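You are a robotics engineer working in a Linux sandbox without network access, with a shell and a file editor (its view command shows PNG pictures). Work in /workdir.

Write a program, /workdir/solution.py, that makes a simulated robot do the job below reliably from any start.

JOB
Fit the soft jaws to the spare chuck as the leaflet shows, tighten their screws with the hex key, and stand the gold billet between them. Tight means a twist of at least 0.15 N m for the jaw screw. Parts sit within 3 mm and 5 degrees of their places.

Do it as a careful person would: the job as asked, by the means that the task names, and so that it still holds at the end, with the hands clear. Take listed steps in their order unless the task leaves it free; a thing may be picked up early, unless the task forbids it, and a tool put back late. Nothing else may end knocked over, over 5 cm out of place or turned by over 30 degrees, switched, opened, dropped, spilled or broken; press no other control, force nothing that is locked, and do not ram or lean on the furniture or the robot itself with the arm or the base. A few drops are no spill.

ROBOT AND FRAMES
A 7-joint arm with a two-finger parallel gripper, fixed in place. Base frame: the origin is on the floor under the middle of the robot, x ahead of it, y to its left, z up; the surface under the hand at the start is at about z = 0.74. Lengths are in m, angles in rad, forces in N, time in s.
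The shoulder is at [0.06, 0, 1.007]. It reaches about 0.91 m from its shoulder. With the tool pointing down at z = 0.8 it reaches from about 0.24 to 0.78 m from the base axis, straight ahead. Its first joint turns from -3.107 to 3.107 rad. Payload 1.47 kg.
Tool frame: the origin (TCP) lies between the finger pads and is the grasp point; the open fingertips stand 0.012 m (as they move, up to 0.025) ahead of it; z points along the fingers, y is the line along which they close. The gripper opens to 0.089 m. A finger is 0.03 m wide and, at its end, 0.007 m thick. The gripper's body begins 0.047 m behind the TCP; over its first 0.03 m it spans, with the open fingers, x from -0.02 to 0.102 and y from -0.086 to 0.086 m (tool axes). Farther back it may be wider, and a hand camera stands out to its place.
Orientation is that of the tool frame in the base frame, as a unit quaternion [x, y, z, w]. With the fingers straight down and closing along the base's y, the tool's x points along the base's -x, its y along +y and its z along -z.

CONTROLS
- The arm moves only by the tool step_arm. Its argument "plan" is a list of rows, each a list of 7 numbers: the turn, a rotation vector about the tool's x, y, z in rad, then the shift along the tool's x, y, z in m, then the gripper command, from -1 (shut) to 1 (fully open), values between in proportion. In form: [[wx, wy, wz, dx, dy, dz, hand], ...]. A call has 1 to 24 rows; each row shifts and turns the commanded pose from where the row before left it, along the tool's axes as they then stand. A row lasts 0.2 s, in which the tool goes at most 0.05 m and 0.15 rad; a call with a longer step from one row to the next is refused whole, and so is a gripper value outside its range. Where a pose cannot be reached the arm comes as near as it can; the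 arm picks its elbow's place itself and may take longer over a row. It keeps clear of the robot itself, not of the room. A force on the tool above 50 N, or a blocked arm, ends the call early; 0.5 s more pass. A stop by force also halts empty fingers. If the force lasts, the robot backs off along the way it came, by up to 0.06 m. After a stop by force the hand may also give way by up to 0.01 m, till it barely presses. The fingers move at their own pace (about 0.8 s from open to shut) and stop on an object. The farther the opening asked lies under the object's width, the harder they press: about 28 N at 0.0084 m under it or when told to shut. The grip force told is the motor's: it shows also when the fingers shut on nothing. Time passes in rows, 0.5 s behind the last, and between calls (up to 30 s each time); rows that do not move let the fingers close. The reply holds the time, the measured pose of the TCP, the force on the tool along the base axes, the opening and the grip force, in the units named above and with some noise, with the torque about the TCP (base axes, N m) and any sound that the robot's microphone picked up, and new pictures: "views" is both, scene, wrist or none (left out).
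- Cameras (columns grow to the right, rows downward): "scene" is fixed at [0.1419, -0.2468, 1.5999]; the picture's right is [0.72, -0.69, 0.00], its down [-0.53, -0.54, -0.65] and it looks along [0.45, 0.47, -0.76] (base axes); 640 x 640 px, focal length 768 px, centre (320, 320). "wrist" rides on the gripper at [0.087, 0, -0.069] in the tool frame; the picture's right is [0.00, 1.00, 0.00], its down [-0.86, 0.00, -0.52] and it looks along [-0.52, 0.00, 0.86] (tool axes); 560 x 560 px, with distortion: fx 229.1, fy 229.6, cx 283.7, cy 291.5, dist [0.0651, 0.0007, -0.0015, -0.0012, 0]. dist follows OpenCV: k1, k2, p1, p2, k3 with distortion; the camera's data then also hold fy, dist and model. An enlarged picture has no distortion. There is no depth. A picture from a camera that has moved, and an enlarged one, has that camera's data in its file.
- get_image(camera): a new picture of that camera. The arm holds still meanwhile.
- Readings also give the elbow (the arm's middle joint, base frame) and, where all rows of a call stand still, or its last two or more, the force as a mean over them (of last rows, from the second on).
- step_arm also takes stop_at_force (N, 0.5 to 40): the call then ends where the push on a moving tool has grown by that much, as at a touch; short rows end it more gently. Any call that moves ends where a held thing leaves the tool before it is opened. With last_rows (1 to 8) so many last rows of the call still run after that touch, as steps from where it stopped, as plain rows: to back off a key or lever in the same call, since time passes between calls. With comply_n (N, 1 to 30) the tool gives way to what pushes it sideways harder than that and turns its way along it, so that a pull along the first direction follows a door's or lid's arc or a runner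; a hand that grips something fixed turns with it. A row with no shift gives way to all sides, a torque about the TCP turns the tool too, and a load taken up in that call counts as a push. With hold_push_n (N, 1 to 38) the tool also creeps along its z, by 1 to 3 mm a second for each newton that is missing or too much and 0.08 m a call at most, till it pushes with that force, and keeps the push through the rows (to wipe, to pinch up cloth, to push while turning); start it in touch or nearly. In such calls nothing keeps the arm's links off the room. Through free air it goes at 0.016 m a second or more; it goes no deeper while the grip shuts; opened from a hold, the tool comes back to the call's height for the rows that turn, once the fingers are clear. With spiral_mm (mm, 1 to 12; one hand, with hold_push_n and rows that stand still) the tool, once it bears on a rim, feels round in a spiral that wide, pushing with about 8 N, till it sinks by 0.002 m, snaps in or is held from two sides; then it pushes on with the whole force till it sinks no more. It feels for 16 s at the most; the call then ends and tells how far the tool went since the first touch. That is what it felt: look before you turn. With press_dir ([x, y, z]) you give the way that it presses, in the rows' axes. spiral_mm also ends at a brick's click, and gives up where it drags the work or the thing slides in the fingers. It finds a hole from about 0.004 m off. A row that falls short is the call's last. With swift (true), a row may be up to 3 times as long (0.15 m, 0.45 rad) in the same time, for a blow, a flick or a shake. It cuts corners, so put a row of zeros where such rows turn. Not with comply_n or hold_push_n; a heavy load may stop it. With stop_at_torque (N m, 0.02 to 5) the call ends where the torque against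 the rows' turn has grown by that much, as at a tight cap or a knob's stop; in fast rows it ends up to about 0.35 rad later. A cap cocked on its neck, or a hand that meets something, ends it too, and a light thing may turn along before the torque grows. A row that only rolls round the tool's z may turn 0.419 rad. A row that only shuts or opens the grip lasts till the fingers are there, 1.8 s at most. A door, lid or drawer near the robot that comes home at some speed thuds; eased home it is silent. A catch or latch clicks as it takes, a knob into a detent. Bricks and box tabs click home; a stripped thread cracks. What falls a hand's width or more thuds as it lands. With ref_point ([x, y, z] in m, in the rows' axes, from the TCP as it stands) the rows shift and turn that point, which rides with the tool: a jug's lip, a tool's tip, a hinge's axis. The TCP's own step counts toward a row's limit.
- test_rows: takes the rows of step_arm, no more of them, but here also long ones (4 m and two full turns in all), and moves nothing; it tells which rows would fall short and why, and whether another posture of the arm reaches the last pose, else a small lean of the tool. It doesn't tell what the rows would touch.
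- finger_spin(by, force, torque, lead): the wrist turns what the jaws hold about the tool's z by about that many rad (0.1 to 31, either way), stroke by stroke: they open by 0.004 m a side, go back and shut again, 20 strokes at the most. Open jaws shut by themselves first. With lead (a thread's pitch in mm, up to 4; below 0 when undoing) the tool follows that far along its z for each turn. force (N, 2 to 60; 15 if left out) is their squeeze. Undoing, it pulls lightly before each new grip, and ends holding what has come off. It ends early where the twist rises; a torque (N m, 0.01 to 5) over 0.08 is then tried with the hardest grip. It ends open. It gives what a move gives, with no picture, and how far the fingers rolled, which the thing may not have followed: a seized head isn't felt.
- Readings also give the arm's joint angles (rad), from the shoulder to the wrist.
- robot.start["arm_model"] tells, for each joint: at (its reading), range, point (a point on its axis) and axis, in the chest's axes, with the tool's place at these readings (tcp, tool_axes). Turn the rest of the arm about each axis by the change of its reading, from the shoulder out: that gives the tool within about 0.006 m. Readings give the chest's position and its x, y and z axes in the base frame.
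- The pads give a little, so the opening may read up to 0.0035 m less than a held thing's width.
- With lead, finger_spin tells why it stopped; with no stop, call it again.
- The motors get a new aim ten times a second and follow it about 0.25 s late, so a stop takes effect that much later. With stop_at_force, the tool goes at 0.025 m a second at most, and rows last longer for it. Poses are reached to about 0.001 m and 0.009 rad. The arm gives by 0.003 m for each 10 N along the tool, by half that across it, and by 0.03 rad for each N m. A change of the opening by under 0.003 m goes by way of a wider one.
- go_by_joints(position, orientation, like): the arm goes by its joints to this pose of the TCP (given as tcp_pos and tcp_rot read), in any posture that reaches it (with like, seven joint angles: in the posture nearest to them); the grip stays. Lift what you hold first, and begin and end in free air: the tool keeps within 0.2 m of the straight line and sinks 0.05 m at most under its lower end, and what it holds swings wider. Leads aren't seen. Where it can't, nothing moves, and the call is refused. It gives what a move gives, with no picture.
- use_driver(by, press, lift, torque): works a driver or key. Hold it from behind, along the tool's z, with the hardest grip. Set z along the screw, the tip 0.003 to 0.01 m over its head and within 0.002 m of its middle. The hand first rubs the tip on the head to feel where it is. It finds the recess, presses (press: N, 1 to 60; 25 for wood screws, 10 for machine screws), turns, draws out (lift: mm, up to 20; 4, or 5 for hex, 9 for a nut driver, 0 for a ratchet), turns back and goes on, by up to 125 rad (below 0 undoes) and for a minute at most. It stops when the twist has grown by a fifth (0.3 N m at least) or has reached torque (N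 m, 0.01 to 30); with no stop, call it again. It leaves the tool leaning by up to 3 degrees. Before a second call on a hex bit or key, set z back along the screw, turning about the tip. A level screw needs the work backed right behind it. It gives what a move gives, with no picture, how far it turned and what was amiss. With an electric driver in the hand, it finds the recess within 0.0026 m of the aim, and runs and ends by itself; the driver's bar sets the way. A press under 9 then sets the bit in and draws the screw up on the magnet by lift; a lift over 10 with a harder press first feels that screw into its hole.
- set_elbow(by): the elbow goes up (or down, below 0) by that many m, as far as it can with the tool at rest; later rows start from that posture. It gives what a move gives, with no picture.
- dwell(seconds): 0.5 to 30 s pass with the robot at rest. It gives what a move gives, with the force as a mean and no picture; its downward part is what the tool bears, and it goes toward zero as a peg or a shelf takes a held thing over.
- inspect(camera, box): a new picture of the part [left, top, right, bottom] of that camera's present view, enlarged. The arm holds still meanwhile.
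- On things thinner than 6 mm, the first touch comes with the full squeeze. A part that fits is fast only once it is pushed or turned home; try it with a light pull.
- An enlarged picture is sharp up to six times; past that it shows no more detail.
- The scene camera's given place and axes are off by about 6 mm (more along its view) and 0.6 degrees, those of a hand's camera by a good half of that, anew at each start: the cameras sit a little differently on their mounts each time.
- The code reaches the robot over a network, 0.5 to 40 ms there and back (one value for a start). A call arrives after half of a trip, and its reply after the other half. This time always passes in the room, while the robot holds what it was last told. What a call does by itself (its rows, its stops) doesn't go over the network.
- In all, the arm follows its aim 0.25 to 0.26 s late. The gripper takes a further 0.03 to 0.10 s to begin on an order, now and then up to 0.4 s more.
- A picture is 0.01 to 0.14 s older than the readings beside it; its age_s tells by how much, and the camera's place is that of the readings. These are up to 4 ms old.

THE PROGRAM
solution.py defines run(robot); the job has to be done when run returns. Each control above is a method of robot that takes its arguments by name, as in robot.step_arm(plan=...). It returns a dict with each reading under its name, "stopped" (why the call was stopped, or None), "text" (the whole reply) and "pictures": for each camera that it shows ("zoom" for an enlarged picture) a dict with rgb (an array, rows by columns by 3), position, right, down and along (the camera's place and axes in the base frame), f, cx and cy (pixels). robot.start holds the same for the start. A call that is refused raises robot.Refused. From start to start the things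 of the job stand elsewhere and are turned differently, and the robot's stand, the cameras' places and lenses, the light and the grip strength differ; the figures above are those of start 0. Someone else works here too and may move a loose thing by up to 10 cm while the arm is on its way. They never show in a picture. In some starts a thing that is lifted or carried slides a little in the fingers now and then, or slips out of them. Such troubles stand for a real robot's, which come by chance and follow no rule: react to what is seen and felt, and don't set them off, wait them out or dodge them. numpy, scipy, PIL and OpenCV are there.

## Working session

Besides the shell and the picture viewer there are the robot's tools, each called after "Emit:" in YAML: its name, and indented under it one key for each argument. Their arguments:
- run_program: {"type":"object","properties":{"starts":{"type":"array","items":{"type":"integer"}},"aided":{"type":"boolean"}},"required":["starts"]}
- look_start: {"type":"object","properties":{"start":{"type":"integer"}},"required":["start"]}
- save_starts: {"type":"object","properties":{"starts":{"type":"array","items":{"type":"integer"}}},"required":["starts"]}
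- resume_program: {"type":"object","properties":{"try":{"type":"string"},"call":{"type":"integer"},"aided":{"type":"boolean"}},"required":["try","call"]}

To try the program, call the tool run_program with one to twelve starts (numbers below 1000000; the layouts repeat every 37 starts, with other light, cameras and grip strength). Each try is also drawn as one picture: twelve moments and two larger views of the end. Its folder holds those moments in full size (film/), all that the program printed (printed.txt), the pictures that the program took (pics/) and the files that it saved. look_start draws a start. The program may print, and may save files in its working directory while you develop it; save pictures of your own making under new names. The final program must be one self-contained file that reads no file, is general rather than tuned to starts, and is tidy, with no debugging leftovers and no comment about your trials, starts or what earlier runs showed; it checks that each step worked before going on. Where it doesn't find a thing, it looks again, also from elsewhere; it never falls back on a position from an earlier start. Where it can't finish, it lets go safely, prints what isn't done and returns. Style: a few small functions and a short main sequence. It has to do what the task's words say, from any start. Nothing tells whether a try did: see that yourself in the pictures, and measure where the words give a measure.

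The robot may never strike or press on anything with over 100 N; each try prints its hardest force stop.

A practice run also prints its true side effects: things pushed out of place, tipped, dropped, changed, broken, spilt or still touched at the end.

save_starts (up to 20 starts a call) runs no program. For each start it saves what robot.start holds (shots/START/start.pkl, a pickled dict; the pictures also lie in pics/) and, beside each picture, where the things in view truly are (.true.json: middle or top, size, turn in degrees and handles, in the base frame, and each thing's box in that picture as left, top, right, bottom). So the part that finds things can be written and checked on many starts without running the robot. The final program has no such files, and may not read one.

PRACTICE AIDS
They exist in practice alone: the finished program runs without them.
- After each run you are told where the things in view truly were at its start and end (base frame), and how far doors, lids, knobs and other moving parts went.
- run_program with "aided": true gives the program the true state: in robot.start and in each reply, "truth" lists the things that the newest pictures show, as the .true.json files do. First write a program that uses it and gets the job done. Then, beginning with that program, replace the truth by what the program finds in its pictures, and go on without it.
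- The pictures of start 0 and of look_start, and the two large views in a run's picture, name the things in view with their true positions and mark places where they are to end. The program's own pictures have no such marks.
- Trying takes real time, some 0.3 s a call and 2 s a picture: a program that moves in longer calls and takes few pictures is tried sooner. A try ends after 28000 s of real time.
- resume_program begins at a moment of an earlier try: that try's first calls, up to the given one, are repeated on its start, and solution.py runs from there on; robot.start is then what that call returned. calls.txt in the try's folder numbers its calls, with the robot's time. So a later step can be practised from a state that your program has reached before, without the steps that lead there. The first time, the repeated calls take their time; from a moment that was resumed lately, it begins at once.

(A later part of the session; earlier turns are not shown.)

```bash
cd /workdir && cat src/c_vision.py src/d_things.py
```

```text
# ---------------------------------------------------------------- seeing

class View:
    """A picture without distortion, and the camera that took it."""

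    def __init__(self, picture, mount=np.eye(4)):
        self.rgb = cv2.GaussianBlur(picture["rgb"].astype(np.float32), (0, 0), 0.7)
        axes = np.stack([picture["right"], picture["down"], picture["along"]], 1)
        self.told = frame(picture["position"], Rotation.from_matrix(axes).as_matrix())
        self.pose = self.told @ mount
        self.focal, self.centre = picture["f"], np.array([picture["cx"], picture["cy"]])
        self.tints = {}

    def project(self, points):
        local = (np.asarray(points) - self.pose[:3, 3]) @ self.pose[:3, :3]
        return local[..., :2] / np.maximum(local[..., 2:], 0.001) * self.focal + self.centre

    def blank(self, corners):
        cv2.fillConvexPoly(self.rgb, cv2.convexHull(self.project(corners).astype(np.int32)), [np.nan] * 3)

    def point_at(self, pixel, z):
        ray = self.pose[:3, :3] @ [*(pixel - self.centre) / self.focal, 1]
        return self.pose[:3, 3] + ray * (z - self.pose[2, 3]) / ray[2]

    def grain(self, point):
        """Metres for each pixel at a point."""
        return max((point - self.pose[:3, 3]) @ self.pose[:3, 2], 0.02) / self.focal

    def tint(self, name):
        """A picture of ratios, so that its steps depend neither on brightness nor on colour cast."""
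        if name not in self.tints:
            r, g, b = np.log(self.rgb + 12).transpose(2, 0, 1)
            light = (r + g + b) / 3
            self.tints[name] = {"dark": -light, "either": light, "gold": g - b, "red": r - g,
                                "steel": b - r + light / 2, "pale": b - r,
                                "blue": np.maximum(b - r, -0.15), "wood": 2 * (2 * r - g - b)}[name]
        return self.tints[name]


def sample(image, pixels):
    pixels = (pixels - 0.5).astype(np.float32)
    return cv2.remap(image, pixels[..., 0], pixels[..., 1], cv2.INTER_LINEAR,
                     borderMode=cv2.BORDER_CONSTANT, borderValue=np.nan)


def rim(pixels, spacing):
    """Points along the hull of these pixels, as blends of them, and the outward normals there."""
    a = cv2.convexHull(pixels.astype(np.float32), returnPoints=False)[:, 0]
    b = np.roll(a, -1)
    length = norm(pixels[b] - pixels[a], axis=1) + 1e-9
    ends = np.cumsum(length)
    count = int(np.clip(ends[-1] / spacing, 16, 120))
    at = (np.arange(count) + 0.5) * ends[-1] / count
    side = np.searchsorted(ends, at)
    share = ((ends[side] - at) / length[side])[:, None]
    unit = np.eye(len(pixels))
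    normal = ((pixels[b] - pixels[a]) / length[:, None])[side] @ [[0, -1], [1, 0]]
    return share * unit[a[side]] + (1 - share) * unit[b[side]], normal


def outlines(view, shapes, spacing=5.0):
    """For each convex shape (corners, tint) the part of its rim that borders on none of the others."""
    pixels = [view.project(corners) for corners, _ in shapes]
    rims = [rim(p, spacing) for p in pixels]
    for k, (blend, normal) in enumerate(rims):
        free = np.ones(len(blend), bool)
        for j, (other, outward) in enumerate(rims):
            if j != k and "either" not in (shapes[k][1], shapes[j][1]):
                beyond = (blend @ pixels[k] + 1.5 * normal)[:, None] - other @ pixels[j]
                free &= (beyond * outward).sum(2).max(1) > 0
        if free.any():
            yield k, blend[free], normal[free]


def find_steps(view, tint, pixels, normal, reach):
    """Offset and strength of the sharpest step in a tint along each normal."""
    offsets = np.arange(-np.ceil(reach) - 3, np.ceil(reach) + 3.1, 0.5)
    tangent = normal @ [[0, 1], [-1, 0]]
    profile = np.mean([sample(view.tint(tint), (pixels + t * tangent)[:, None] + offsets[:, None] * normal[:, None])
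                       for t in (-1.5, 0, 1.5)], 0)
    slope = np.nan_to_num(-2 * gaussian_filter1d(profile, 1.5, axis=1, order=1, mode="nearest", truncate=3))
    slope = np.abs(slope) if tint == "either" else slope
    liking = np.exp(-0.5 * (offsets / reach) ** 2) * (np.abs(offsets) <= reach + 0.5)
    best = np.clip(np.argmax(slope * liking, 1), 1, len(offsets) - 2)
    before, peak, after = (slope[np.arange(len(best)), best + d] for d in (-1, 0, 1))
    shift = np.clip(0.5 * (after - before) / np.maximum(2 * peak - before - after, 1e-6), -1, 1)
    return offsets[best] + 0.5 * shift, peak


def fit(views, shapes_at, spread, reaches, mount_at=None):
    """The parameters that lay the outlines of shapes_at(x) on edges, and the share of those in view that finds one.

    The parameters start at zero and are expected within spread; mount_at(x) also lets the camera's mount vary.
    """
    spread = np.asarray(spread, float)

    def misses(x):
        for view in views if mount_at else ():
            view.pose = view.told @ mount_at(x)
        shapes = shapes_at(x)
        return np.concatenate([((view.project(blend @ shapes[k][0]) - edge) * normal).sum(1) * grain
                               for view, k, blend, normal, edge, grain in edges])

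    x = np.zeros(len(spread))
    for reach in reaches:
        shapes, edges, weights, slack, in_view = shapes_at(x), [], [], [], []
        for view in views:
            for k, blend, normal in outlines(view, shapes):
                corners, tint = shapes[k]
                grain, pixels = view.grain(corners.mean(0)), view.project(blend @ corners)
                offset, strength = find_steps(view, tint, pixels, normal, max(reach / grain, 1.5))
                edges.append((view, k, blend, normal, pixels + offset[:, None] * normal, grain))
                weights += list(np.clip((strength - 0.005) / 0.015, 0, 1))
                slack += [max(0.0005, grain)] * len(pixels)
                in_view += list(np.isfinite(sample(view.tint(tint), pixels[None])[0]))
        x = least_squares(lambda x: np.r_[misses(x) * weights, 0.0003 * x / spread], x, x_scale=spread,
                          loss="cauchy", f_scale=max(reach / 4, 0.00015), max_nfev=10).x
        share = np.mean((np.abs(misses(x)) < slack) * weights) / max(np.mean(in_view), 0.5)
    return x, share


def standing_out(view, shapes, shifts, width, unseen=0.0):
    """How well each bit of the shapes' outline stands out, from -1 to 1, for each of these shifts of their place."""
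    scores = []
    for k, blend, normal in outlines(view, shapes, 8.0):
        corners, tint = shapes[k]
        pixels = view.project(blend @ corners + shifts[:, None])
        across = normal * max(width / view.grain(corners.mean(0)), 1.3)
        step = sample(view.tint(tint), pixels - across) - sample(view.tint(tint), pixels + across)
        scores.append(np.nan_to_num(np.tanh((np.abs(step) if tint == "either" else step) / 0.2), nan=unseen))
    return np.hstack(scores)


def contrasts(views, thing, width=0.0015):
    return np.array([standing_out(view, thing.shapes(), np.zeros((1, 3)), width).mean() for view in views])


def search(view, candidates, span, width):
    """The candidate thing that stands out best when shifted by up to span."""
    steps = np.arange(-span, span + width / 2, width)
    shifts = np.array([[x, y, 0] for x in steps for y in steps])
    scores = np.array([standing_out(view, thing.shapes(), shifts, width, 0.4).mean(1) for thing in candidates])
    best, shift = np.unravel_index(scores.argmax(), scores.shape)
    return candidates[best].moved(*shifts[shift])


def refine(views, thing, reaches=(0.002, 0.001, 0.0005)):
    """The thing shifted and turned on its support to match the views, and the share of its outline that does."""
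    x, share = fit(views, lambda x: thing.moved(x[0], x[1], 0, x[2]).shapes(), [0.005, 0.005, 0.2], reaches)
    return thing.moved(x[0], x[1], 0, x[2]), share


def evidence(views, thing, width=0.0007):
    """How much more of a thing's outline stands out in these views than not."""
    return sum((standing_out(view, thing.shapes(), np.zeros((1, 3)), width, 0.25) - 0.35).sum() for view in views)


def tumble(views, things):
    """The best match in any pose, bred from these rough ones by ever smaller chance changes."""
    chance, size = np.random.default_rng(0), np.ptp(things[0].kind.corners, axis=0).max()
    for scale in np.geomspace(1, 0.08, 12):
        spread = scale * np.array([0.008] * 3 + [np.clip(0.025 / size, 0.3, 0.6)] * 3)
        things = things + [thing.tipped(chance.normal(0, spread)) for thing in things for _ in range(200 // len(things))]
        things = sorted(things, key=lambda thing: -evidence(views, thing, max(0.003 * scale, 0.0007)))[:10]
    x, _ = fit(views, lambda x: things[0].tipped(x).shapes(), [0.003] * 3 + [0.1] * 3, (0.0015, 0.0007))
    return things[0].tipped(x)


# ---------------------------------------------------------------- the things of the job

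NOMINAL_FACE = 0.806
# Heights over the chuck's face and distances from its middle.
TABLE, MASTER_TOP, KEY_FOOT, STEP, JAW_TOP = -0.066, 0.014, 0.006, 0.028, 0.044
SCREW_LOOSE, SCREW_HOME = 0.0123, 0.0045
HOLE, POCKET, COUNTERBORE = 0.040, 0.063, 0.008
HOLE_FLOOR, RACK_HOLES = 0.006, (-0.046, 0, 0.046)


@dataclass(frozen=True, eq=False)
class Kind:
    """A sort of thing: convex parts in its own frame (z up, origin at its foot), each with the tint that marks it."""
    name: str
    parts: list
    turns: int = 1            # how many turns about z look alike; 0 if it is round
    holds: tuple = ()         # corners of the boxes that the pads can take it by
    falls: tuple = ()         # turns that lay it on its other sides
    stand: object = None      # the kind of stand in whose hole it is kept
    holes: tuple = ()         # if it is such a stand, where along x its holes are

    @cached_property
    def corners(self):
        return np.vstack([corners for corners, _ in self.parts])

    @cached_property
    def height(self):
        return self.corners[:, 2].max()

    @cached_property
    def hulls(self):
        return [ConvexHull(corners) if tint == "steel" else None for corners, tint in self.parts]


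@dataclass(frozen=True, eq=False)
class Thing:
    kind: Kind
    pose: np.ndarray
    sunk: float = 0.0         # how deep its foot is in a hole
    wobbly: bool = False      # whether that hole lets it lean

    def corners(self):
        return carry(self.pose, self.kind.corners)

    def middle(self):
        corners = self.corners()
        return (corners.min(0) + corners.max(0)) / 2

    def stands_up(self):
        return self.pose[2, 2] > 0.9

    def moved(self, x, y, z=0.0, yaw=0.0):
        """The thing shifted and turned; of a wobbly one, only the top shifts."""
        if self.wobbly:
            height = 0.9 * self.kind.height
            return replace(self, pose=frame(self.pose[:3, 3], turn([-y / height, x / height, yaw]) @ self.pose[:3, :3]))
        pivot = self.middle()
        return replace(self, pose=upright(*pivot + [x, y, z], yaw) @ frame(-pivot) @ self.pose)

    def tipped(self, change):
        """The thing shifted and turned about the middle of its main part."""
        pivot = carry(self.pose, self.kind.parts[0][0].mean(0))
        return Thing(self.kind, screwed(pivot + change[:3], change[3:]) @ frame(-pivot) @ self.pose)

    def solids(self):
        for corners, _ in self.kind.parts:
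            low, high = corners.min(0), corners.max(0)
            yield solid(self.pose @ frame((low + high) / 2), (high - low) / 2, rounded=self.kind.turns == 0)

    def shapes(self):
        """What a camera can make out. Bright steel mirrors the bench in all faces but the upper ones."""
        up = np.round(self.pose[2, :3] / np.abs(self.pose[2, :3]).max() * 0.501)
        shapes = []
        for (corners, tint), hull in zip(self.kind.parts, self.kind.hulls):
            if hull:
                corners = corners[np.unique(hull.simplices[hull.equations[:, :3] @ up > 0.75])]
            if len(corners) and (tint != "either" or (corners @ up).min() >= (self.kind.corners @ up).max()):
                shapes.append((carry(self.pose, np.maximum(corners, [-1, -1, self.sunk or -1])), tint))
        if self.kind is SCREW and self.sunk > RACK.height:
            shapes.append((carry(self.pose, rod(COUNTERBORE, self.sunk, self.sunk)), "dark"))
        return shapes


def solid(pose, half, rounded=False):
    """A box, or an upright cylinder, as an obstacle."""
    return inv(pose), np.array(half), half[0] * rounded


def distances(points, solids):
    """The distance of each point from each solid, zero inside."""
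    into, half, radius = map(np.array, zip(*solids))
    beyond = np.abs(np.tensordot(points, into[:, :3, :3], (-1, 2)) + into[:, :3, 3]) - half
    across = np.hypot(np.maximum(beyond[..., 0] + radius, 0), np.maximum(beyond[..., 1] + radius, 0)) - radius
    return np.hypot(np.maximum(across, 0), np.maximum(beyond[..., 2], 0))


def resting(kind, point, rotation=(0, 0, 0)):
    """A thing of this kind, turned so, that rests with its middle over a point; upright, it is in its stand."""
    thing = Thing(kind, screwed(rotation=rotation))
    if kind.stand and not any(rotation):
        return Thing(kind, frame(point + np.array([0, 0, HOLE_FLOOR])), kind.stand.height - HOLE_FLOOR)
    return thing.moved(*point - np.array([*thing.middle()[:2], thing.corners()[:, 2].min()]))


def threefold(corners, tint):
    return [(carry(upright(yaw=k * 2 * np.pi / 3), corners), tint) for k in range(3)]


NOSE = np.array([[x, side * y, z] for x, y in ((-0.027, 0.008), (-0.017, 0.0146)) for side in (-1, 1) for z in (0, 0.014)])
CHUCK = Kind("chuck", threefold(block(0.0262, 0.0815, 0.014, 0, MASTER_TOP, 0.0008), "dark")
             + threefold(rod(0.0076, 0, 0, -0.058), "dark"), 3)
LEAFLET = Kind("leaflet", [(np.array([[x, y, x * 1.6] for x in (0, 0.08) for y in (-0.21, 0.21)]), "pale")])
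RACK = Kind("screw rack", [(block(-0.07, 0.07, 0.025, 0, 0.028, 0.0015), "wood")]
            + [(rod(0.0044, 0.028, 0.028, x), "either") for x in RACK_HOLES], 2, holes=RACK_HOLES)
HOLDER = Kind("key holder", [(block(-0.032, 0.032, 0.032, 0, 0.040, 0.0015), "blue"),
                             (rod(0.0044, 0.040, 0.040), "either")], 4, holes=(0,))
QUARTER = np.pi / 2
KEY = Kind("key", [(block(-0.011, 0.011, 0.006, 0, 0.018, 0.0014), "gold")], 2,
           holds=[((-0.011, -0.006, 0.002), (0.011, 0.006, 0.018))], falls=((QUARTER, 0, 0), (0, QUARTER, 0)))
JAW = Kind("soft jaw", [(block(-0.0167, 0.0397, 0.0147, 0, 0.030), "steel"), (NOSE, "steel"),
                        (rod(COUNTERBORE, 0.030, 0.030), "either"), (block(0.0115, 0.0345, 0.0065, 0, 0), "either")], 1,
           holds=[((-0.017, -0.015, 0.010), (0.040, 0.015, 0.030)), ((-0.027, -0.008, 0), (0.040, 0.008, 0.014))],
           falls=((QUARTER, 0, 0), (-QUARTER, 0, 0), (np.pi, 0, 0)))
SCREW = Kind("screw", [(rod(0.0064, 0.035, 0.0428), "dark"), (rod(0.0039, 0, 0.035), "dark")], 0,
             holds=[((-0.0065, -0.0065, 0.035), (0.0065, 0.0065, 0.043))], falls=((0, 1.5, 0),), stand=RACK)
HEX_KEY = Kind("hex key", [(block(-0.04, 0.04, 0.009, 0.097, 0.116, 0.003), "red"), (rod(0.0035, 0, 0.097, count=6), "dark")], 2,
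               holds=[((-0.04, -0.009, 0.097), (0.04, 0.009, 0.116))], falls=((1.51, 0, 0),), stand=HOLDER)
BILLET = Kind("billet", [(np.r_[rod(0.022, 0.001, 0.059), rod(0.021, 0, 0.060)], "gold")], 0,
              holds=[((-0.022, -0.022, 0.030), (0.022, 0.022, 0.060))], falls=((0, QUARTER, 0),))
STOCK = {HOLDER: 1, RACK: 1, HEX_KEY: 1, BILLET: 1, JAW: 3, KEY: 3, SCREW: 3}
# Distance from the chuck's middle, height of the foot, and how deep the thing engages there.
PLACES = {KEY: (POCKET, KEY_FOOT, 0.008), JAW: (HOLE, MASTER_TOP, 0.010),
          SCREW: (HOLE, SCREW_LOOSE, JAW_TOP - SCREW_LOOSE), BILLET: (0.0, STEP, JAW_TOP - STEP)}
```

```bash
cd /workdir && cat src/f_find.py src/g_survey.py src/h_plan.py
```

```text
# ---------------------------------------------------------------- finding the chuck

def spot_chuck(view, height):
    """Where the chuck's pattern of dark jaws matches a picture best, and how well."""
    grid = np.stack(np.meshgrid(*[np.arange(-0.9, 0.9, 0.002)] * 2, [height]), -1)[:, :, 0] + SHOULDER * [1, 1, 0]
    plan = sample(view.tint("dark"), view.project(grid))
    plan = np.nan_to_num(plan, nan=np.nanmedian(plan))
    x, y = np.meshgrid(*[np.arange(-30, 31) * 0.002] * 2)
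    found = []
    for yaw in np.radians(np.arange(0, 120, 6)):
        dark = np.hypot(x, y) < 0.019
        for a in yaw + np.radians([0, 120, 240]):
            u, v = x * np.cos(a) + y * np.sin(a), y * np.cos(a) - x * np.sin(a)
            dark |= (u > 0.026) & (np.abs(v) < 0.015) | (np.hypot(u + 0.058, v) < 0.0075)
        match = cv2.matchTemplate(plan, cv2.GaussianBlur(dark.astype(np.float32), (0, 0), 1.2), cv2.TM_CCOEFF_NORMED)
        _, score, _, (column, row) = cv2.minMaxLoc(match)
        found.append((score, upright(*grid[row + 30, column + 30], yaw)))
    return max(found, key=lambda f: f[0])


def calibrate(views, chuck):
    """The chuck and the error of the camera's mount that fit these views together, and how well they do."""
    def mount_at(x):
        return screwed(x[:3], x[3:6])

    def misses(x):
        for view in views:
            view.pose = view.told @ mount_at(x)
        corners = chuck.moved(*x[6:]).corners()[::8]
        return np.r_[np.ravel([view.project(corners) for view in views]) - np.ravel(seen), 5 * x / spread]

    spread = np.array([0.004] * 3 + [0.006] * 3 + [0.01] * 3 + [0.1])
    seen = [view.project(search(view, [chuck], 0.02, 0.002).corners()[::8]) for view in views]
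    rough = least_squares(misses, np.zeros(10), x_scale=spread).x
    misses(rough)
    x, share = fit(views, lambda x: chuck.moved(*(rough + x)[6:]).shapes(), spread,
                   (0.003, 0.002, 0.001, 0.0005), lambda x: mount_at(rough + x))
    return chuck.moved(*(rough + x)[6:]), mount_at(rough + x), share


def study_chuck(arm, chuck):
    """Look at the chuck from several sides, and measure it and the camera's mount."""
    views = []
    for twist, tilt, distance, aside in ((0, 0.3, 0.3, 0), (-1.6, 0.2, 0.19, 0.08), (-1.6, 0.7, 0.19, 0),
                                         (-1.6, 0.1, 0.19, -0.06), (1.6, 0.1, 0.19, 0.06), (1.6, 0.7, 0.19, 0),
                                         (1.6, 0.2, 0.19, -0.08)):
        middle = chuck.pose[:3, 3]
        goal = arm.viewpoint(middle, pointing_down(bearing_of(middle) + twist, tilt), distance) @ frame([0, aside, 0])
        arm.follow(sweep([arm.polar(), to_polar(goal[None])[0]]))
        views.append(arm.look_at(chuck.corners(), 0.01 if views else 0.04))
        if len(views) == 1:
            chuck = search(views[0], [chuck.moved(0, 0, 0, yaw) for yaw in np.arange(-0.15, 0.16, 0.03)], 0.03, 0.002)
    chuck, arm.mount, share = calibrate(views, chuck)
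    return chuck, share


def tidy_posture(arm, bearing):
    """Draw the hand in, high over the bench, and bring the arm into its plain elbow-up posture."""
    now = arm.polar()
    arm.follow(sweep([now, np.array([now[0], 0.42, 1.1, now[3], 0, 0]), np.array([bearing, 0.42, 1.1, 0, 0, 0])]))
    if abs(arm.joints[2]) > 0.5:
        with suppress(arm.robot.Refused):
            arm.act("go_by_joints", position=arm.reply["tcp_pos"], orientation=arm.reply["tcp_rot"],
                    like=[float(bearing), -0.2, 0, 1.8, 0, 1.4, 0])


def find_chuck(arm):
    """The chuck, measured closely. If the arm hides it from the scene camera, the arm moves aside."""
    picture = arm.robot.start["pictures"]["scene"]
    for aside in (1.0, -1.0, 0.0, -2.0, None):
        score, pose = spot_chuck(View(picture), NOMINAL_FACE + 0.006)
        if score > 0.65:
            tidy_posture(arm, bearing_of(pose[:3, 3]))
            chuck, share = study_chuck(arm, Thing(CHUCK, raised(pose, -0.006)))
            if share > 0.55:
                return chuck
        if aside is None:
            raise Unfinished("the chuck was not found")
        tidy_posture(arm, aside)
        picture = arm.robot.get_image(camera="scene")["pictures"]["scene"]


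# ---------------------------------------------------------------- the bench

class Bench:
    """What is known of the bench. The chuck's x axis points away from the robot, towards the leaflet."""

    def __init__(self, chuck):
        away = bearing_of(chuck.pose[:3, 3])
        self.chuck = max((chuck.pose @ upright(yaw=k * 2 * np.pi / 3) for k in range(3)),
                         key=lambda pose: np.cos(heading(pose) - away))
        self.table = self.chuck[2, 3] + TABLE
        self.loose, self.fitted, self.tight, self.leaflet = [], [], [], []
        self.handled, self.origin, self.key_yaw = set(), None, None
        self.fixed = [solid(self.chuck @ frame([0, 0, TABLE - 0.5]), [2, 2, 0.5]),
                      solid(self.chuck @ frame([0, 0, TABLE]), [0.096, 0.096, 0.012]),
                      solid(self.chuck @ frame([0, 0, TABLE]), [0.085, 0.085, -TABLE], rounded=True),
                      *Thing(CHUCK, self.chuck).solids()]

    def places(self, kind):
        """The places on the chuck that still lack a thing of this kind."""
        if kind not in PLACES:
            return []
        out, foot, sunk = PLACES[kind]
        places = [Thing(kind, self.chuck @ upright(yaw=k * 2 * np.pi / 3) @ frame([out, 0, foot]), sunk)
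                  for k in range(STOCK[kind])]
        return [place for place in places
                if not any(thing.kind is kind and apart(thing.pose, place.pose)[0] < 0.02 for thing in self.fitted)]

    def missing(self, kind):
        return STOCK[kind] - sum(thing.kind is kind for thing in self.loose + self.fitted)

    def nearest(self, kind):
        """The loose things of a kind, the nearest first."""
        things = [thing for thing in self.loose if thing.kind is kind]
        if not things:
            raise Retry(f"no loose {kind.name} is to be seen")
        return sorted(things, key=lambda thing: norm(thing.middle() - SHOULDER))

    def holes(self, kind):
        """The floors of the holes in the stand of this kind."""
        return [carry(stand.pose, [x, 0, HOLE_FLOOR]) for stand in self.loose if stand.kind is kind for x in kind.holes]

    def stand_of(self, thing):
        """The stand in which a thing is, or None."""
        stands = [stand for stand in self.loose if stand.kind.holes and thing.sunk]
        return next((stand for stand in stands if distances(thing.pose[:3, 3], stand.solids()).min() == 0), None)

    def solids(self, but=None):
        things = [thing for thing in self.loose + self.fitted if thing is not but]
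        return self.fixed + self.leaflet + [s for thing in things for s in thing.solids()]

    def rivals(self, kind):
        """The known loose things whose room a thing of this kind cannot share."""
        return [thing for thing in self.loose if bool(thing.kind.holes) == bool(kind.holes)]

    def clearance(self, poses, points, margins, but=None):
        """For each tool pose, how much room these points of the hand, and the wrist, have to spare."""
        solids = self.solids(but)
        placed = np.einsum("nij,pj->npi", poses[:, :3, :3], points) + poses[:, None, :3, 3]
        return np.minimum((distances(placed, solids).min(2) - margins).min(1), distances(wrists(poses), solids).min(1) - 0.06)

    def ground(self, view, pixel, kind):
        """The height of the support that a pixel shows; None if it shows the leaflet or a rival of this kind."""
        ray = np.linspace(view.point_at(pixel, self.table + 0.26), view.point_at(pixel, self.table - 0.0005), 261)
        if distances(ray, self.leaflet + [s for thing in self.rivals(kind) for s in thing.solids()]).min() < 0.002:
            return None
        supports = self.fixed + [s for thing in self.fitted for s in thing.solids()]
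        return ray[np.argmax(distances(ray, supports).min(1) == 0), 2] + 0.0005


def find_leaflet(bench, views):
    """The leaflet's leaning face as an obstacle."""
    guess = Thing(LEAFLET, bench.chuck @ frame([0.15, 0, TABLE]))
    found = search(views[1], [guess.moved(0, 0, 0, yaw) for yaw in np.arange(-0.5, 0.5, 0.04)], 0.17, 0.006)
    found, _ = refine(views, found, (0.008, 0.003))
    return solid(found.pose @ screwed(rotation=[0, 0.558, 0]) @ frame([0.08, 0, 0.156]), [0.082, 0.213, 0.158])


def blobs(view, kind, table):
    """The pixels where the tint of this kind stands out most, at about its size."""
    corners, tint = kind.parts[0]
    size = np.sqrt(np.prod(np.sort(np.ptp(corners, axis=0))[1:])) / view.grain(view.point_at(view.centre, table))
    image = view.tint(tint) - np.median(view.tint(tint))
    image = np.clip(image, 0, 0.4) if kind.holes else image
    response = cv2.GaussianBlur(image, (0, 0), 0.35 * size) - cv2.GaussianBlur(image, (0, 0), 1.0 * size)
    peaks = np.argwhere((response == cv2.dilate(response, np.ones((int(size) | 1,) * 2))) & (response > 0.05))
    return [peak[::-1] + 0.5 for peak in sorted(peaks, key=lambda peak: -response[tuple(peak)])]


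def guesses(view, kind, pixel, ground, rotations):
    """For each way that a thing of this kind may lie, its best match near a pixel."""
    size = np.ptp(kind.parts[0][0], axis=0).max()
    for rotation in rotations:
        thing = resting(kind, [0, 0, ground], rotation)
        marked = view.point_at(pixel, thing.shapes()[0][0][:, 2].mean())
        turns = 1 if any(rotation) and kind is not KEY else kind.turns
        turned = [thing.moved(0, 0, 0, yaw) for yaw in (np.arange(0, 2 * np.pi / turns, 0.17) if turns else [0])]
        yield search(view, [t.moved(*marked - t.shapes()[0][0].mean(0)) for t in turned], 0.36 * size, 0.06 * size)


def ways_to_lie(bench, kind, ground):
    standing = [(0, 0, 0)] if ground < bench.table + 0.002 or (kind in bench.handled and not kind.stand) else []
    return standing + list(kind.falls if kind in bench.handled else ())


def shows(views, thing):
    return contrasts(views, thing).max() > (0.8 if thing.kind is SCREW else 0.42 if thing.kind.holes else 0.62)


def spot(bench, views, kind):
    """The things of this kind in these views that lie clear of all things known so far, the clearest first."""
    matches = []
    for view in views:
        grounds = [(pixel, bench.ground(view, pixel, kind)) for pixel in blobs(view, kind, bench.table)]
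        for pixel, z in [(pixel, z) for pixel, z in grounds if z and ways_to_lie(bench, kind, z)][:8]:
            for guess in guesses(view, kind, pixel, z, ways_to_lie(bench, kind, z)):
                matches.append(refine([view], guess, (0.003, 0.0015))[0])
    things = []
    for thing in sorted(matches, key=lambda thing: -np.maximum(contrasts(views, thing) - 0.4, 0).sum()):
        taken = [s for other in bench.rivals(kind) + bench.fitted + things for s in other.solids()]
        free = not taken or distances(thing.middle(), taken).min() > 0.005
        if free and shows(views, thing) and (bench.stand_of(thing) or not thing.sunk):
            things.append(thing)
    return things


def close_views(arm, bench, thing):
    """Close pictures of a thing from two sides."""
    middle, views = thing.middle(), []
    for side in (1, -1):
        poses = np.array([arm.viewpoint(middle, pointing_down(bearing_of(middle) + side * twist, tilt), distance)
                          for distance in (0.24, 0.32) for twist, tilt in ((1.3, 0.7), (0.8, 0.7), (0.4, 0.8), (1.3, 0.2))])
        good = reachable(poses) & (bends(poses) > 0.35) & (bench.clearance(poses, *hand_shape(arm.gap, arm.gap)) > 0.02)
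        path = next(filter(len, (route(arm, bench, pose) for pose in poses[good])), [])
        if len(path) and arm.follow(path):
            views.append(arm.look_at(thing.corners(), 0.025))
    return views


def examine(arm, bench, stray):
    """Note how a stray thing lies, if it is one; it may also have dropped into its place."""
    views, kind = close_views(arm, bench, stray), stray.kind
    ground = bench.table if stray.sunk else stray.corners()[:, 2].min()
    places = [place for place in bench.places(kind) if norm(place.middle() - stray.middle()) < 0.03]
    options = [guess for view in views for guess in guesses(
        view, kind, view.project(stray.shapes()[0][0].mean(0)), ground, ways_to_lie(bench, kind, ground))]
    options = [refine(views, option, (0.003, 0.0015, 0.0007))[0] for option in options + places]
    best = max(options, default=None, key=lambda thing: sum(
        (standing_out(view, thing.shapes(), np.zeros((1, 3)), 0.0007) - 0.35).sum() for view in views))
    DEBUG("examine", arm, stray, best, views)
    if best and shows(views, best):
        (bench.fitted if any(sits(best, place) for place in places) else bench.loose).append(best)


def sits(thing, place):
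    distance, angle = apart(thing.pose, place.pose)
    return distance < 0.003 and (angle < 0.09 or not thing.kind.turns)


def overview(arm, bench, x, y):
    """A picture from high over this place of the bench."""
    goal = arm.viewpoint(carry(bench.chuck, [x, y, TABLE]), pointing_down(heading(bench.chuck), 0.35), 0.42)
    travel(arm, bench, goal)
    return arm.photograph([114, 5, 454, 345])


def survey(arm, bench):
    """Check the known things and find the others; where one stays missing, look from further places."""
    def wanted(kind):
        return bench.missing(kind) > bool(arm.load and arm.load.kind is kind)

    views = []
    for places in ([(0, 0.24), (0, 0), (0.1, -0.28), (-0.06, -0.26)],
                   [(0.1, -0.4), (-0.15, -0.4), (-0.15, 0), (-0.15, 0.4), (0.1, 0.38)]):
        views += [overview(arm, bench, x, y) for x, y in places]
        bench.leaflet = bench.leaflet or [find_leaflet(bench, views)]
        bench.loose = [thing for thing in bench.loose if not thing.kind.holes and shows(views, thing)]
        for kind in filter(wanted, sorted(STOCK, key=lambda kind: kind in bench.handled)):
            for thing in spot(bench, views, kind)[:5]:
                if wanted(kind):
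                    examine(arm, bench, thing) if kind in bench.handled else bench.loose.append(thing)
        if not any(map(wanted, STOCK)):
            return


# ---------------------------------------------------------------- planning

HOVER = 0.048
SPARE = 0.010
DROP_IN = 0.009
SMALL_TILTS, ALL_TILTS = np.radians([0, -10, 10, -20, 20]), np.radians(np.arange(-180, 180, 5))


@dataclass
class Plan:
    thing: Thing
    grasp: np.ndarray         # the tool in the thing's frame
    width: float
    goal: Thing


def route(arm, bench, goal):
    """The lowest way to a tool pose that is within reach and keeps the hand and its load clear; empty if there is none."""
    points, margins = hand_shape(arm.gap, arm.gap)
    if arm.load:
        cargo = carry(arm.load.pose, np.vstack([lattice(c.min(0), c.max(0), 0.012) for c, _ in arm.load.kind.parts]))
        points, margins = np.r_[points, cargo], np.r_[margins, np.zeros(len(cargo))]
    start, end = arm.polar(), to_polar(goal[None])[0]
    needed = min(0.015, bench.clearance(np.array([arm.aim, goal]), points, margins).min() - 0.001)
    ways = [[start, end]]
    for rise, radius in product((0, 0.03, 0.06, 0.1, 0.15), (1, 0.62, 0.5)):
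        z = min(max(start[2], end[2]) + rise, 1.15)
        ways.append([start, *[np.r_[p[0], min(p[1], radius), z, p[3:]] for p in (start, end)], end])
    for way in ways:
        path = sweep(way)
        if norm(wrists(path) - SHOULDER, axis=1).max() < REACH + 0.003:
            if bench.clearance(sweep(way, 0.3), points, margins).min() >= needed:
                return path
    return []


def travel(arm, bench, goal):
    path = route(arm, bench, goal)
    if not len(path):
        raise Retry("there is no clear way")
    if not arm.follow(path):
        raise Retry(arm.reply["stopped"] or "the arm fell short")


def grasps(kind, hold, axes):
    """Grasps with these tool axes at many depths: the tool poses, the width held and how much the pads cover."""
    low, high = np.array(hold)
    spots = np.stack(np.meshgrid(*np.linspace(low, high, 17).T), -1).reshape(-1, 3)
    spots = (spots - (low + high) / 2) @ axes
    if kind.turns:
        width = np.ptp(spots[:, 1])
    else:
        width, spots = high[0] - low[0], spots[norm((spots @ axes.T)[:, :2], axis=1) < 0.3 * high[0]]
    options = list(product(np.linspace(-1, 1.5, 21) * spots[:, 2].max(), (0, -0.004, 0.004, -0.008, 0.008, -0.012, 0.012)))
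    poses = [frame((low + high) / 2, axes) @ frame([side, 0, depth - fingertip(width)]) for depth, side in options]
    cover = [np.mean((np.abs(spots[:, 0] - side) <= 0.015) & (spots[:, 2] <= depth + 1e-6) & (spots[:, 2] > depth - 0.036))
             * (1 - 15 * abs(side)) * (1 + depth) for depth, side in options]
    return np.array(poses), width, np.array(cover) / max(cover)


def strain(pose):
    """How awkward a tool pose is."""
    _, _, _, twist, *lean = to_polar(pose[None])[0]
    if norm(lean) > 1.1 or abs(twist) > TWIST:
        return np.inf
    return 1.5 * norm(lean) + 0.02 * twist ** 2 + 3 * max(0.45 - bends(pose[None])[0], 0)


def usable(bench, poses, width, but=None):
    """Which of these tool poses can be reached from above, with room to open the fingers."""
    good = reachable(poses) & reachable(frame([0, 0, HOVER]) @ poses)
    if good.any():
        good[good] = bench.clearance(poses[good], *hand_shape(min(width + SPARE, OPEN), width), but) > 0
    return good


def choose(bench, things, goals, tilts, least_cover=0.25):
    """The easiest way to take one of the things to one of the goals with a single grasp, or None."""
    kind, options, best, least = things[0].kind, [], None, np.inf
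    for thing, hold, yaw, tilt in product(things, kind.holds, np.arange(0, 6.28, np.pi / (2 if kind.turns else 6)), tilts):
        anchor = frame(np.mean(hold, 0), pointing_down(yaw, tilt))
        cost = strain(thing.pose @ anchor) + (0.8 * abs(np.sin(yaw)) if kind.turns else 0)
        if cost < np.inf and (hold is kind.holds[0] or abs(np.sin(yaw)) > 0.5):
            options.append((cost, thing, hold, anchor))
    for cost, thing, hold, anchor in sorted(options, key=lambda option: option[0]):
        if cost > least:
            break
        poses, width, cover = grasps(kind, hold, anchor[:3, :3])
        good = cover >= least_cover
        good[good] = usable(bench, thing.pose @ poses[good], width)
        poses, cover = poses[good], cover[good]
        for extra, goal in sorted(((strain(goal.pose @ anchor) + 2 * cant(goal), goal) for goal in goals if good.any()),
                                  key=lambda pair: pair[0]):
            if cost + extra - np.log(cover.max()) >= least:
                break
            both = cover * usable(bench, goal.pose @ poses, width, thing)
            if both.any() and cost + extra - np.log(both.max()) < least:
                best, least = Plan(thing, poses[both.argmax()], width, goal), cost + extra - np.log(both.max())
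    return best


def cant(thing):
    """How far a thing is from lying flat on one of its sides."""
    return np.arccos(min(np.abs(thing.pose[2, :3]).max(), 1))


def free_spot(bench, thing):
    """A place on the table near a thing, within easy reach and with room all round."""
    spots = carry(bench.chuck, [[x, y, TABLE] for x in np.arange(-0.18, 0.1, 0.02) for y in np.arange(-0.4, 0.41, 0.02)])
    room = distances(spots + [0, 0, 0.006], bench.solids(thing)[1:]).min(1)
    radius = norm((spots - SHOULDER)[:, :2], axis=1)
    return spots[np.argmax(10 * np.minimum(room, 0.1) - 5 * np.maximum(np.abs(radius - 0.56) - 0.08, 0)
                           - norm(spots - thing.middle(), axis=1))]


def variants(places):
    """The poses in which things at these places look the same."""
    return [replace(place, pose=place.pose @ upright(yaw=yaw)) for place in places
            for yaw in np.arange(0, 6.28, 2 * np.pi / (place.kind.turns or 12))]


def slots(bench, kind):
    """Lists of places, the better first, in the empty holes that take a thing of this kind."""
    def empty(stand):
        return [hole for hole in bench.holes(stand) if all(norm(hole - t.pose[:3, 3]) > 0.012 for t in bench.rivals(kind))]

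    if kind is SCREW:
        yield variants([Thing(SCREW, raised(frame(hole), DROP_IN), RACK.height - HOLE_FLOOR - DROP_IN) for hole in empty(RACK)])
    if kind is HEX_KEY:
        for stand, yaws in ((HOLDER, [0]), (RACK, np.arange(0, 6.28, np.pi / 6)), (HOLDER, np.arange(0, 6.28, np.pi / 6))):
            yield [Thing(HEX_KEY, upright(*hole, (bench.key_yaw or 0) + yaw), stand.height - HOLE_FLOOR, stand is RACK)
                   for hole in empty(stand) for yaw in yaws]


def stopovers(bench, thing):
    """Lists of places, the better first, where a thing can be put to be taken anew."""
    kind, spot = thing.kind, free_spot(bench, thing)
    yaws = bearing_of(spot) + np.radians([45, -45, 135, -135, 75, -75, 105, -105, 15, -15, 165, -165])
    yield from slots(bench, kind)
    if not kind.stand:
        cants = [(0, 0, 0)] + [(0.4, 0, 0), (-0.4, 0, 0), (0, 0.4, 0), (0, -0.4, 0)] * (not thing.stands_up())
        yield [resting(kind, spot, cant).moved(0, 0, 0, yaw) for cant in cants for yaw in yaws]
    falls = [np.array(fall) * more for fall in kind.falls[:2] for more in (1, 1.25)]
    yield [resting(kind, spot, fall).moved(0, 0, 0, yaw) for fall in falls for yaw in yaws if not thing.stands_up()]


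def plan_stopover(bench, thing):
    for places in stopovers(bench, thing):
        plan = places and choose(bench, [thing], places, ALL_TILTS)
        if plan:
            return plan
    raise Retry(f"there is no way to take the {thing.kind.name}")
```

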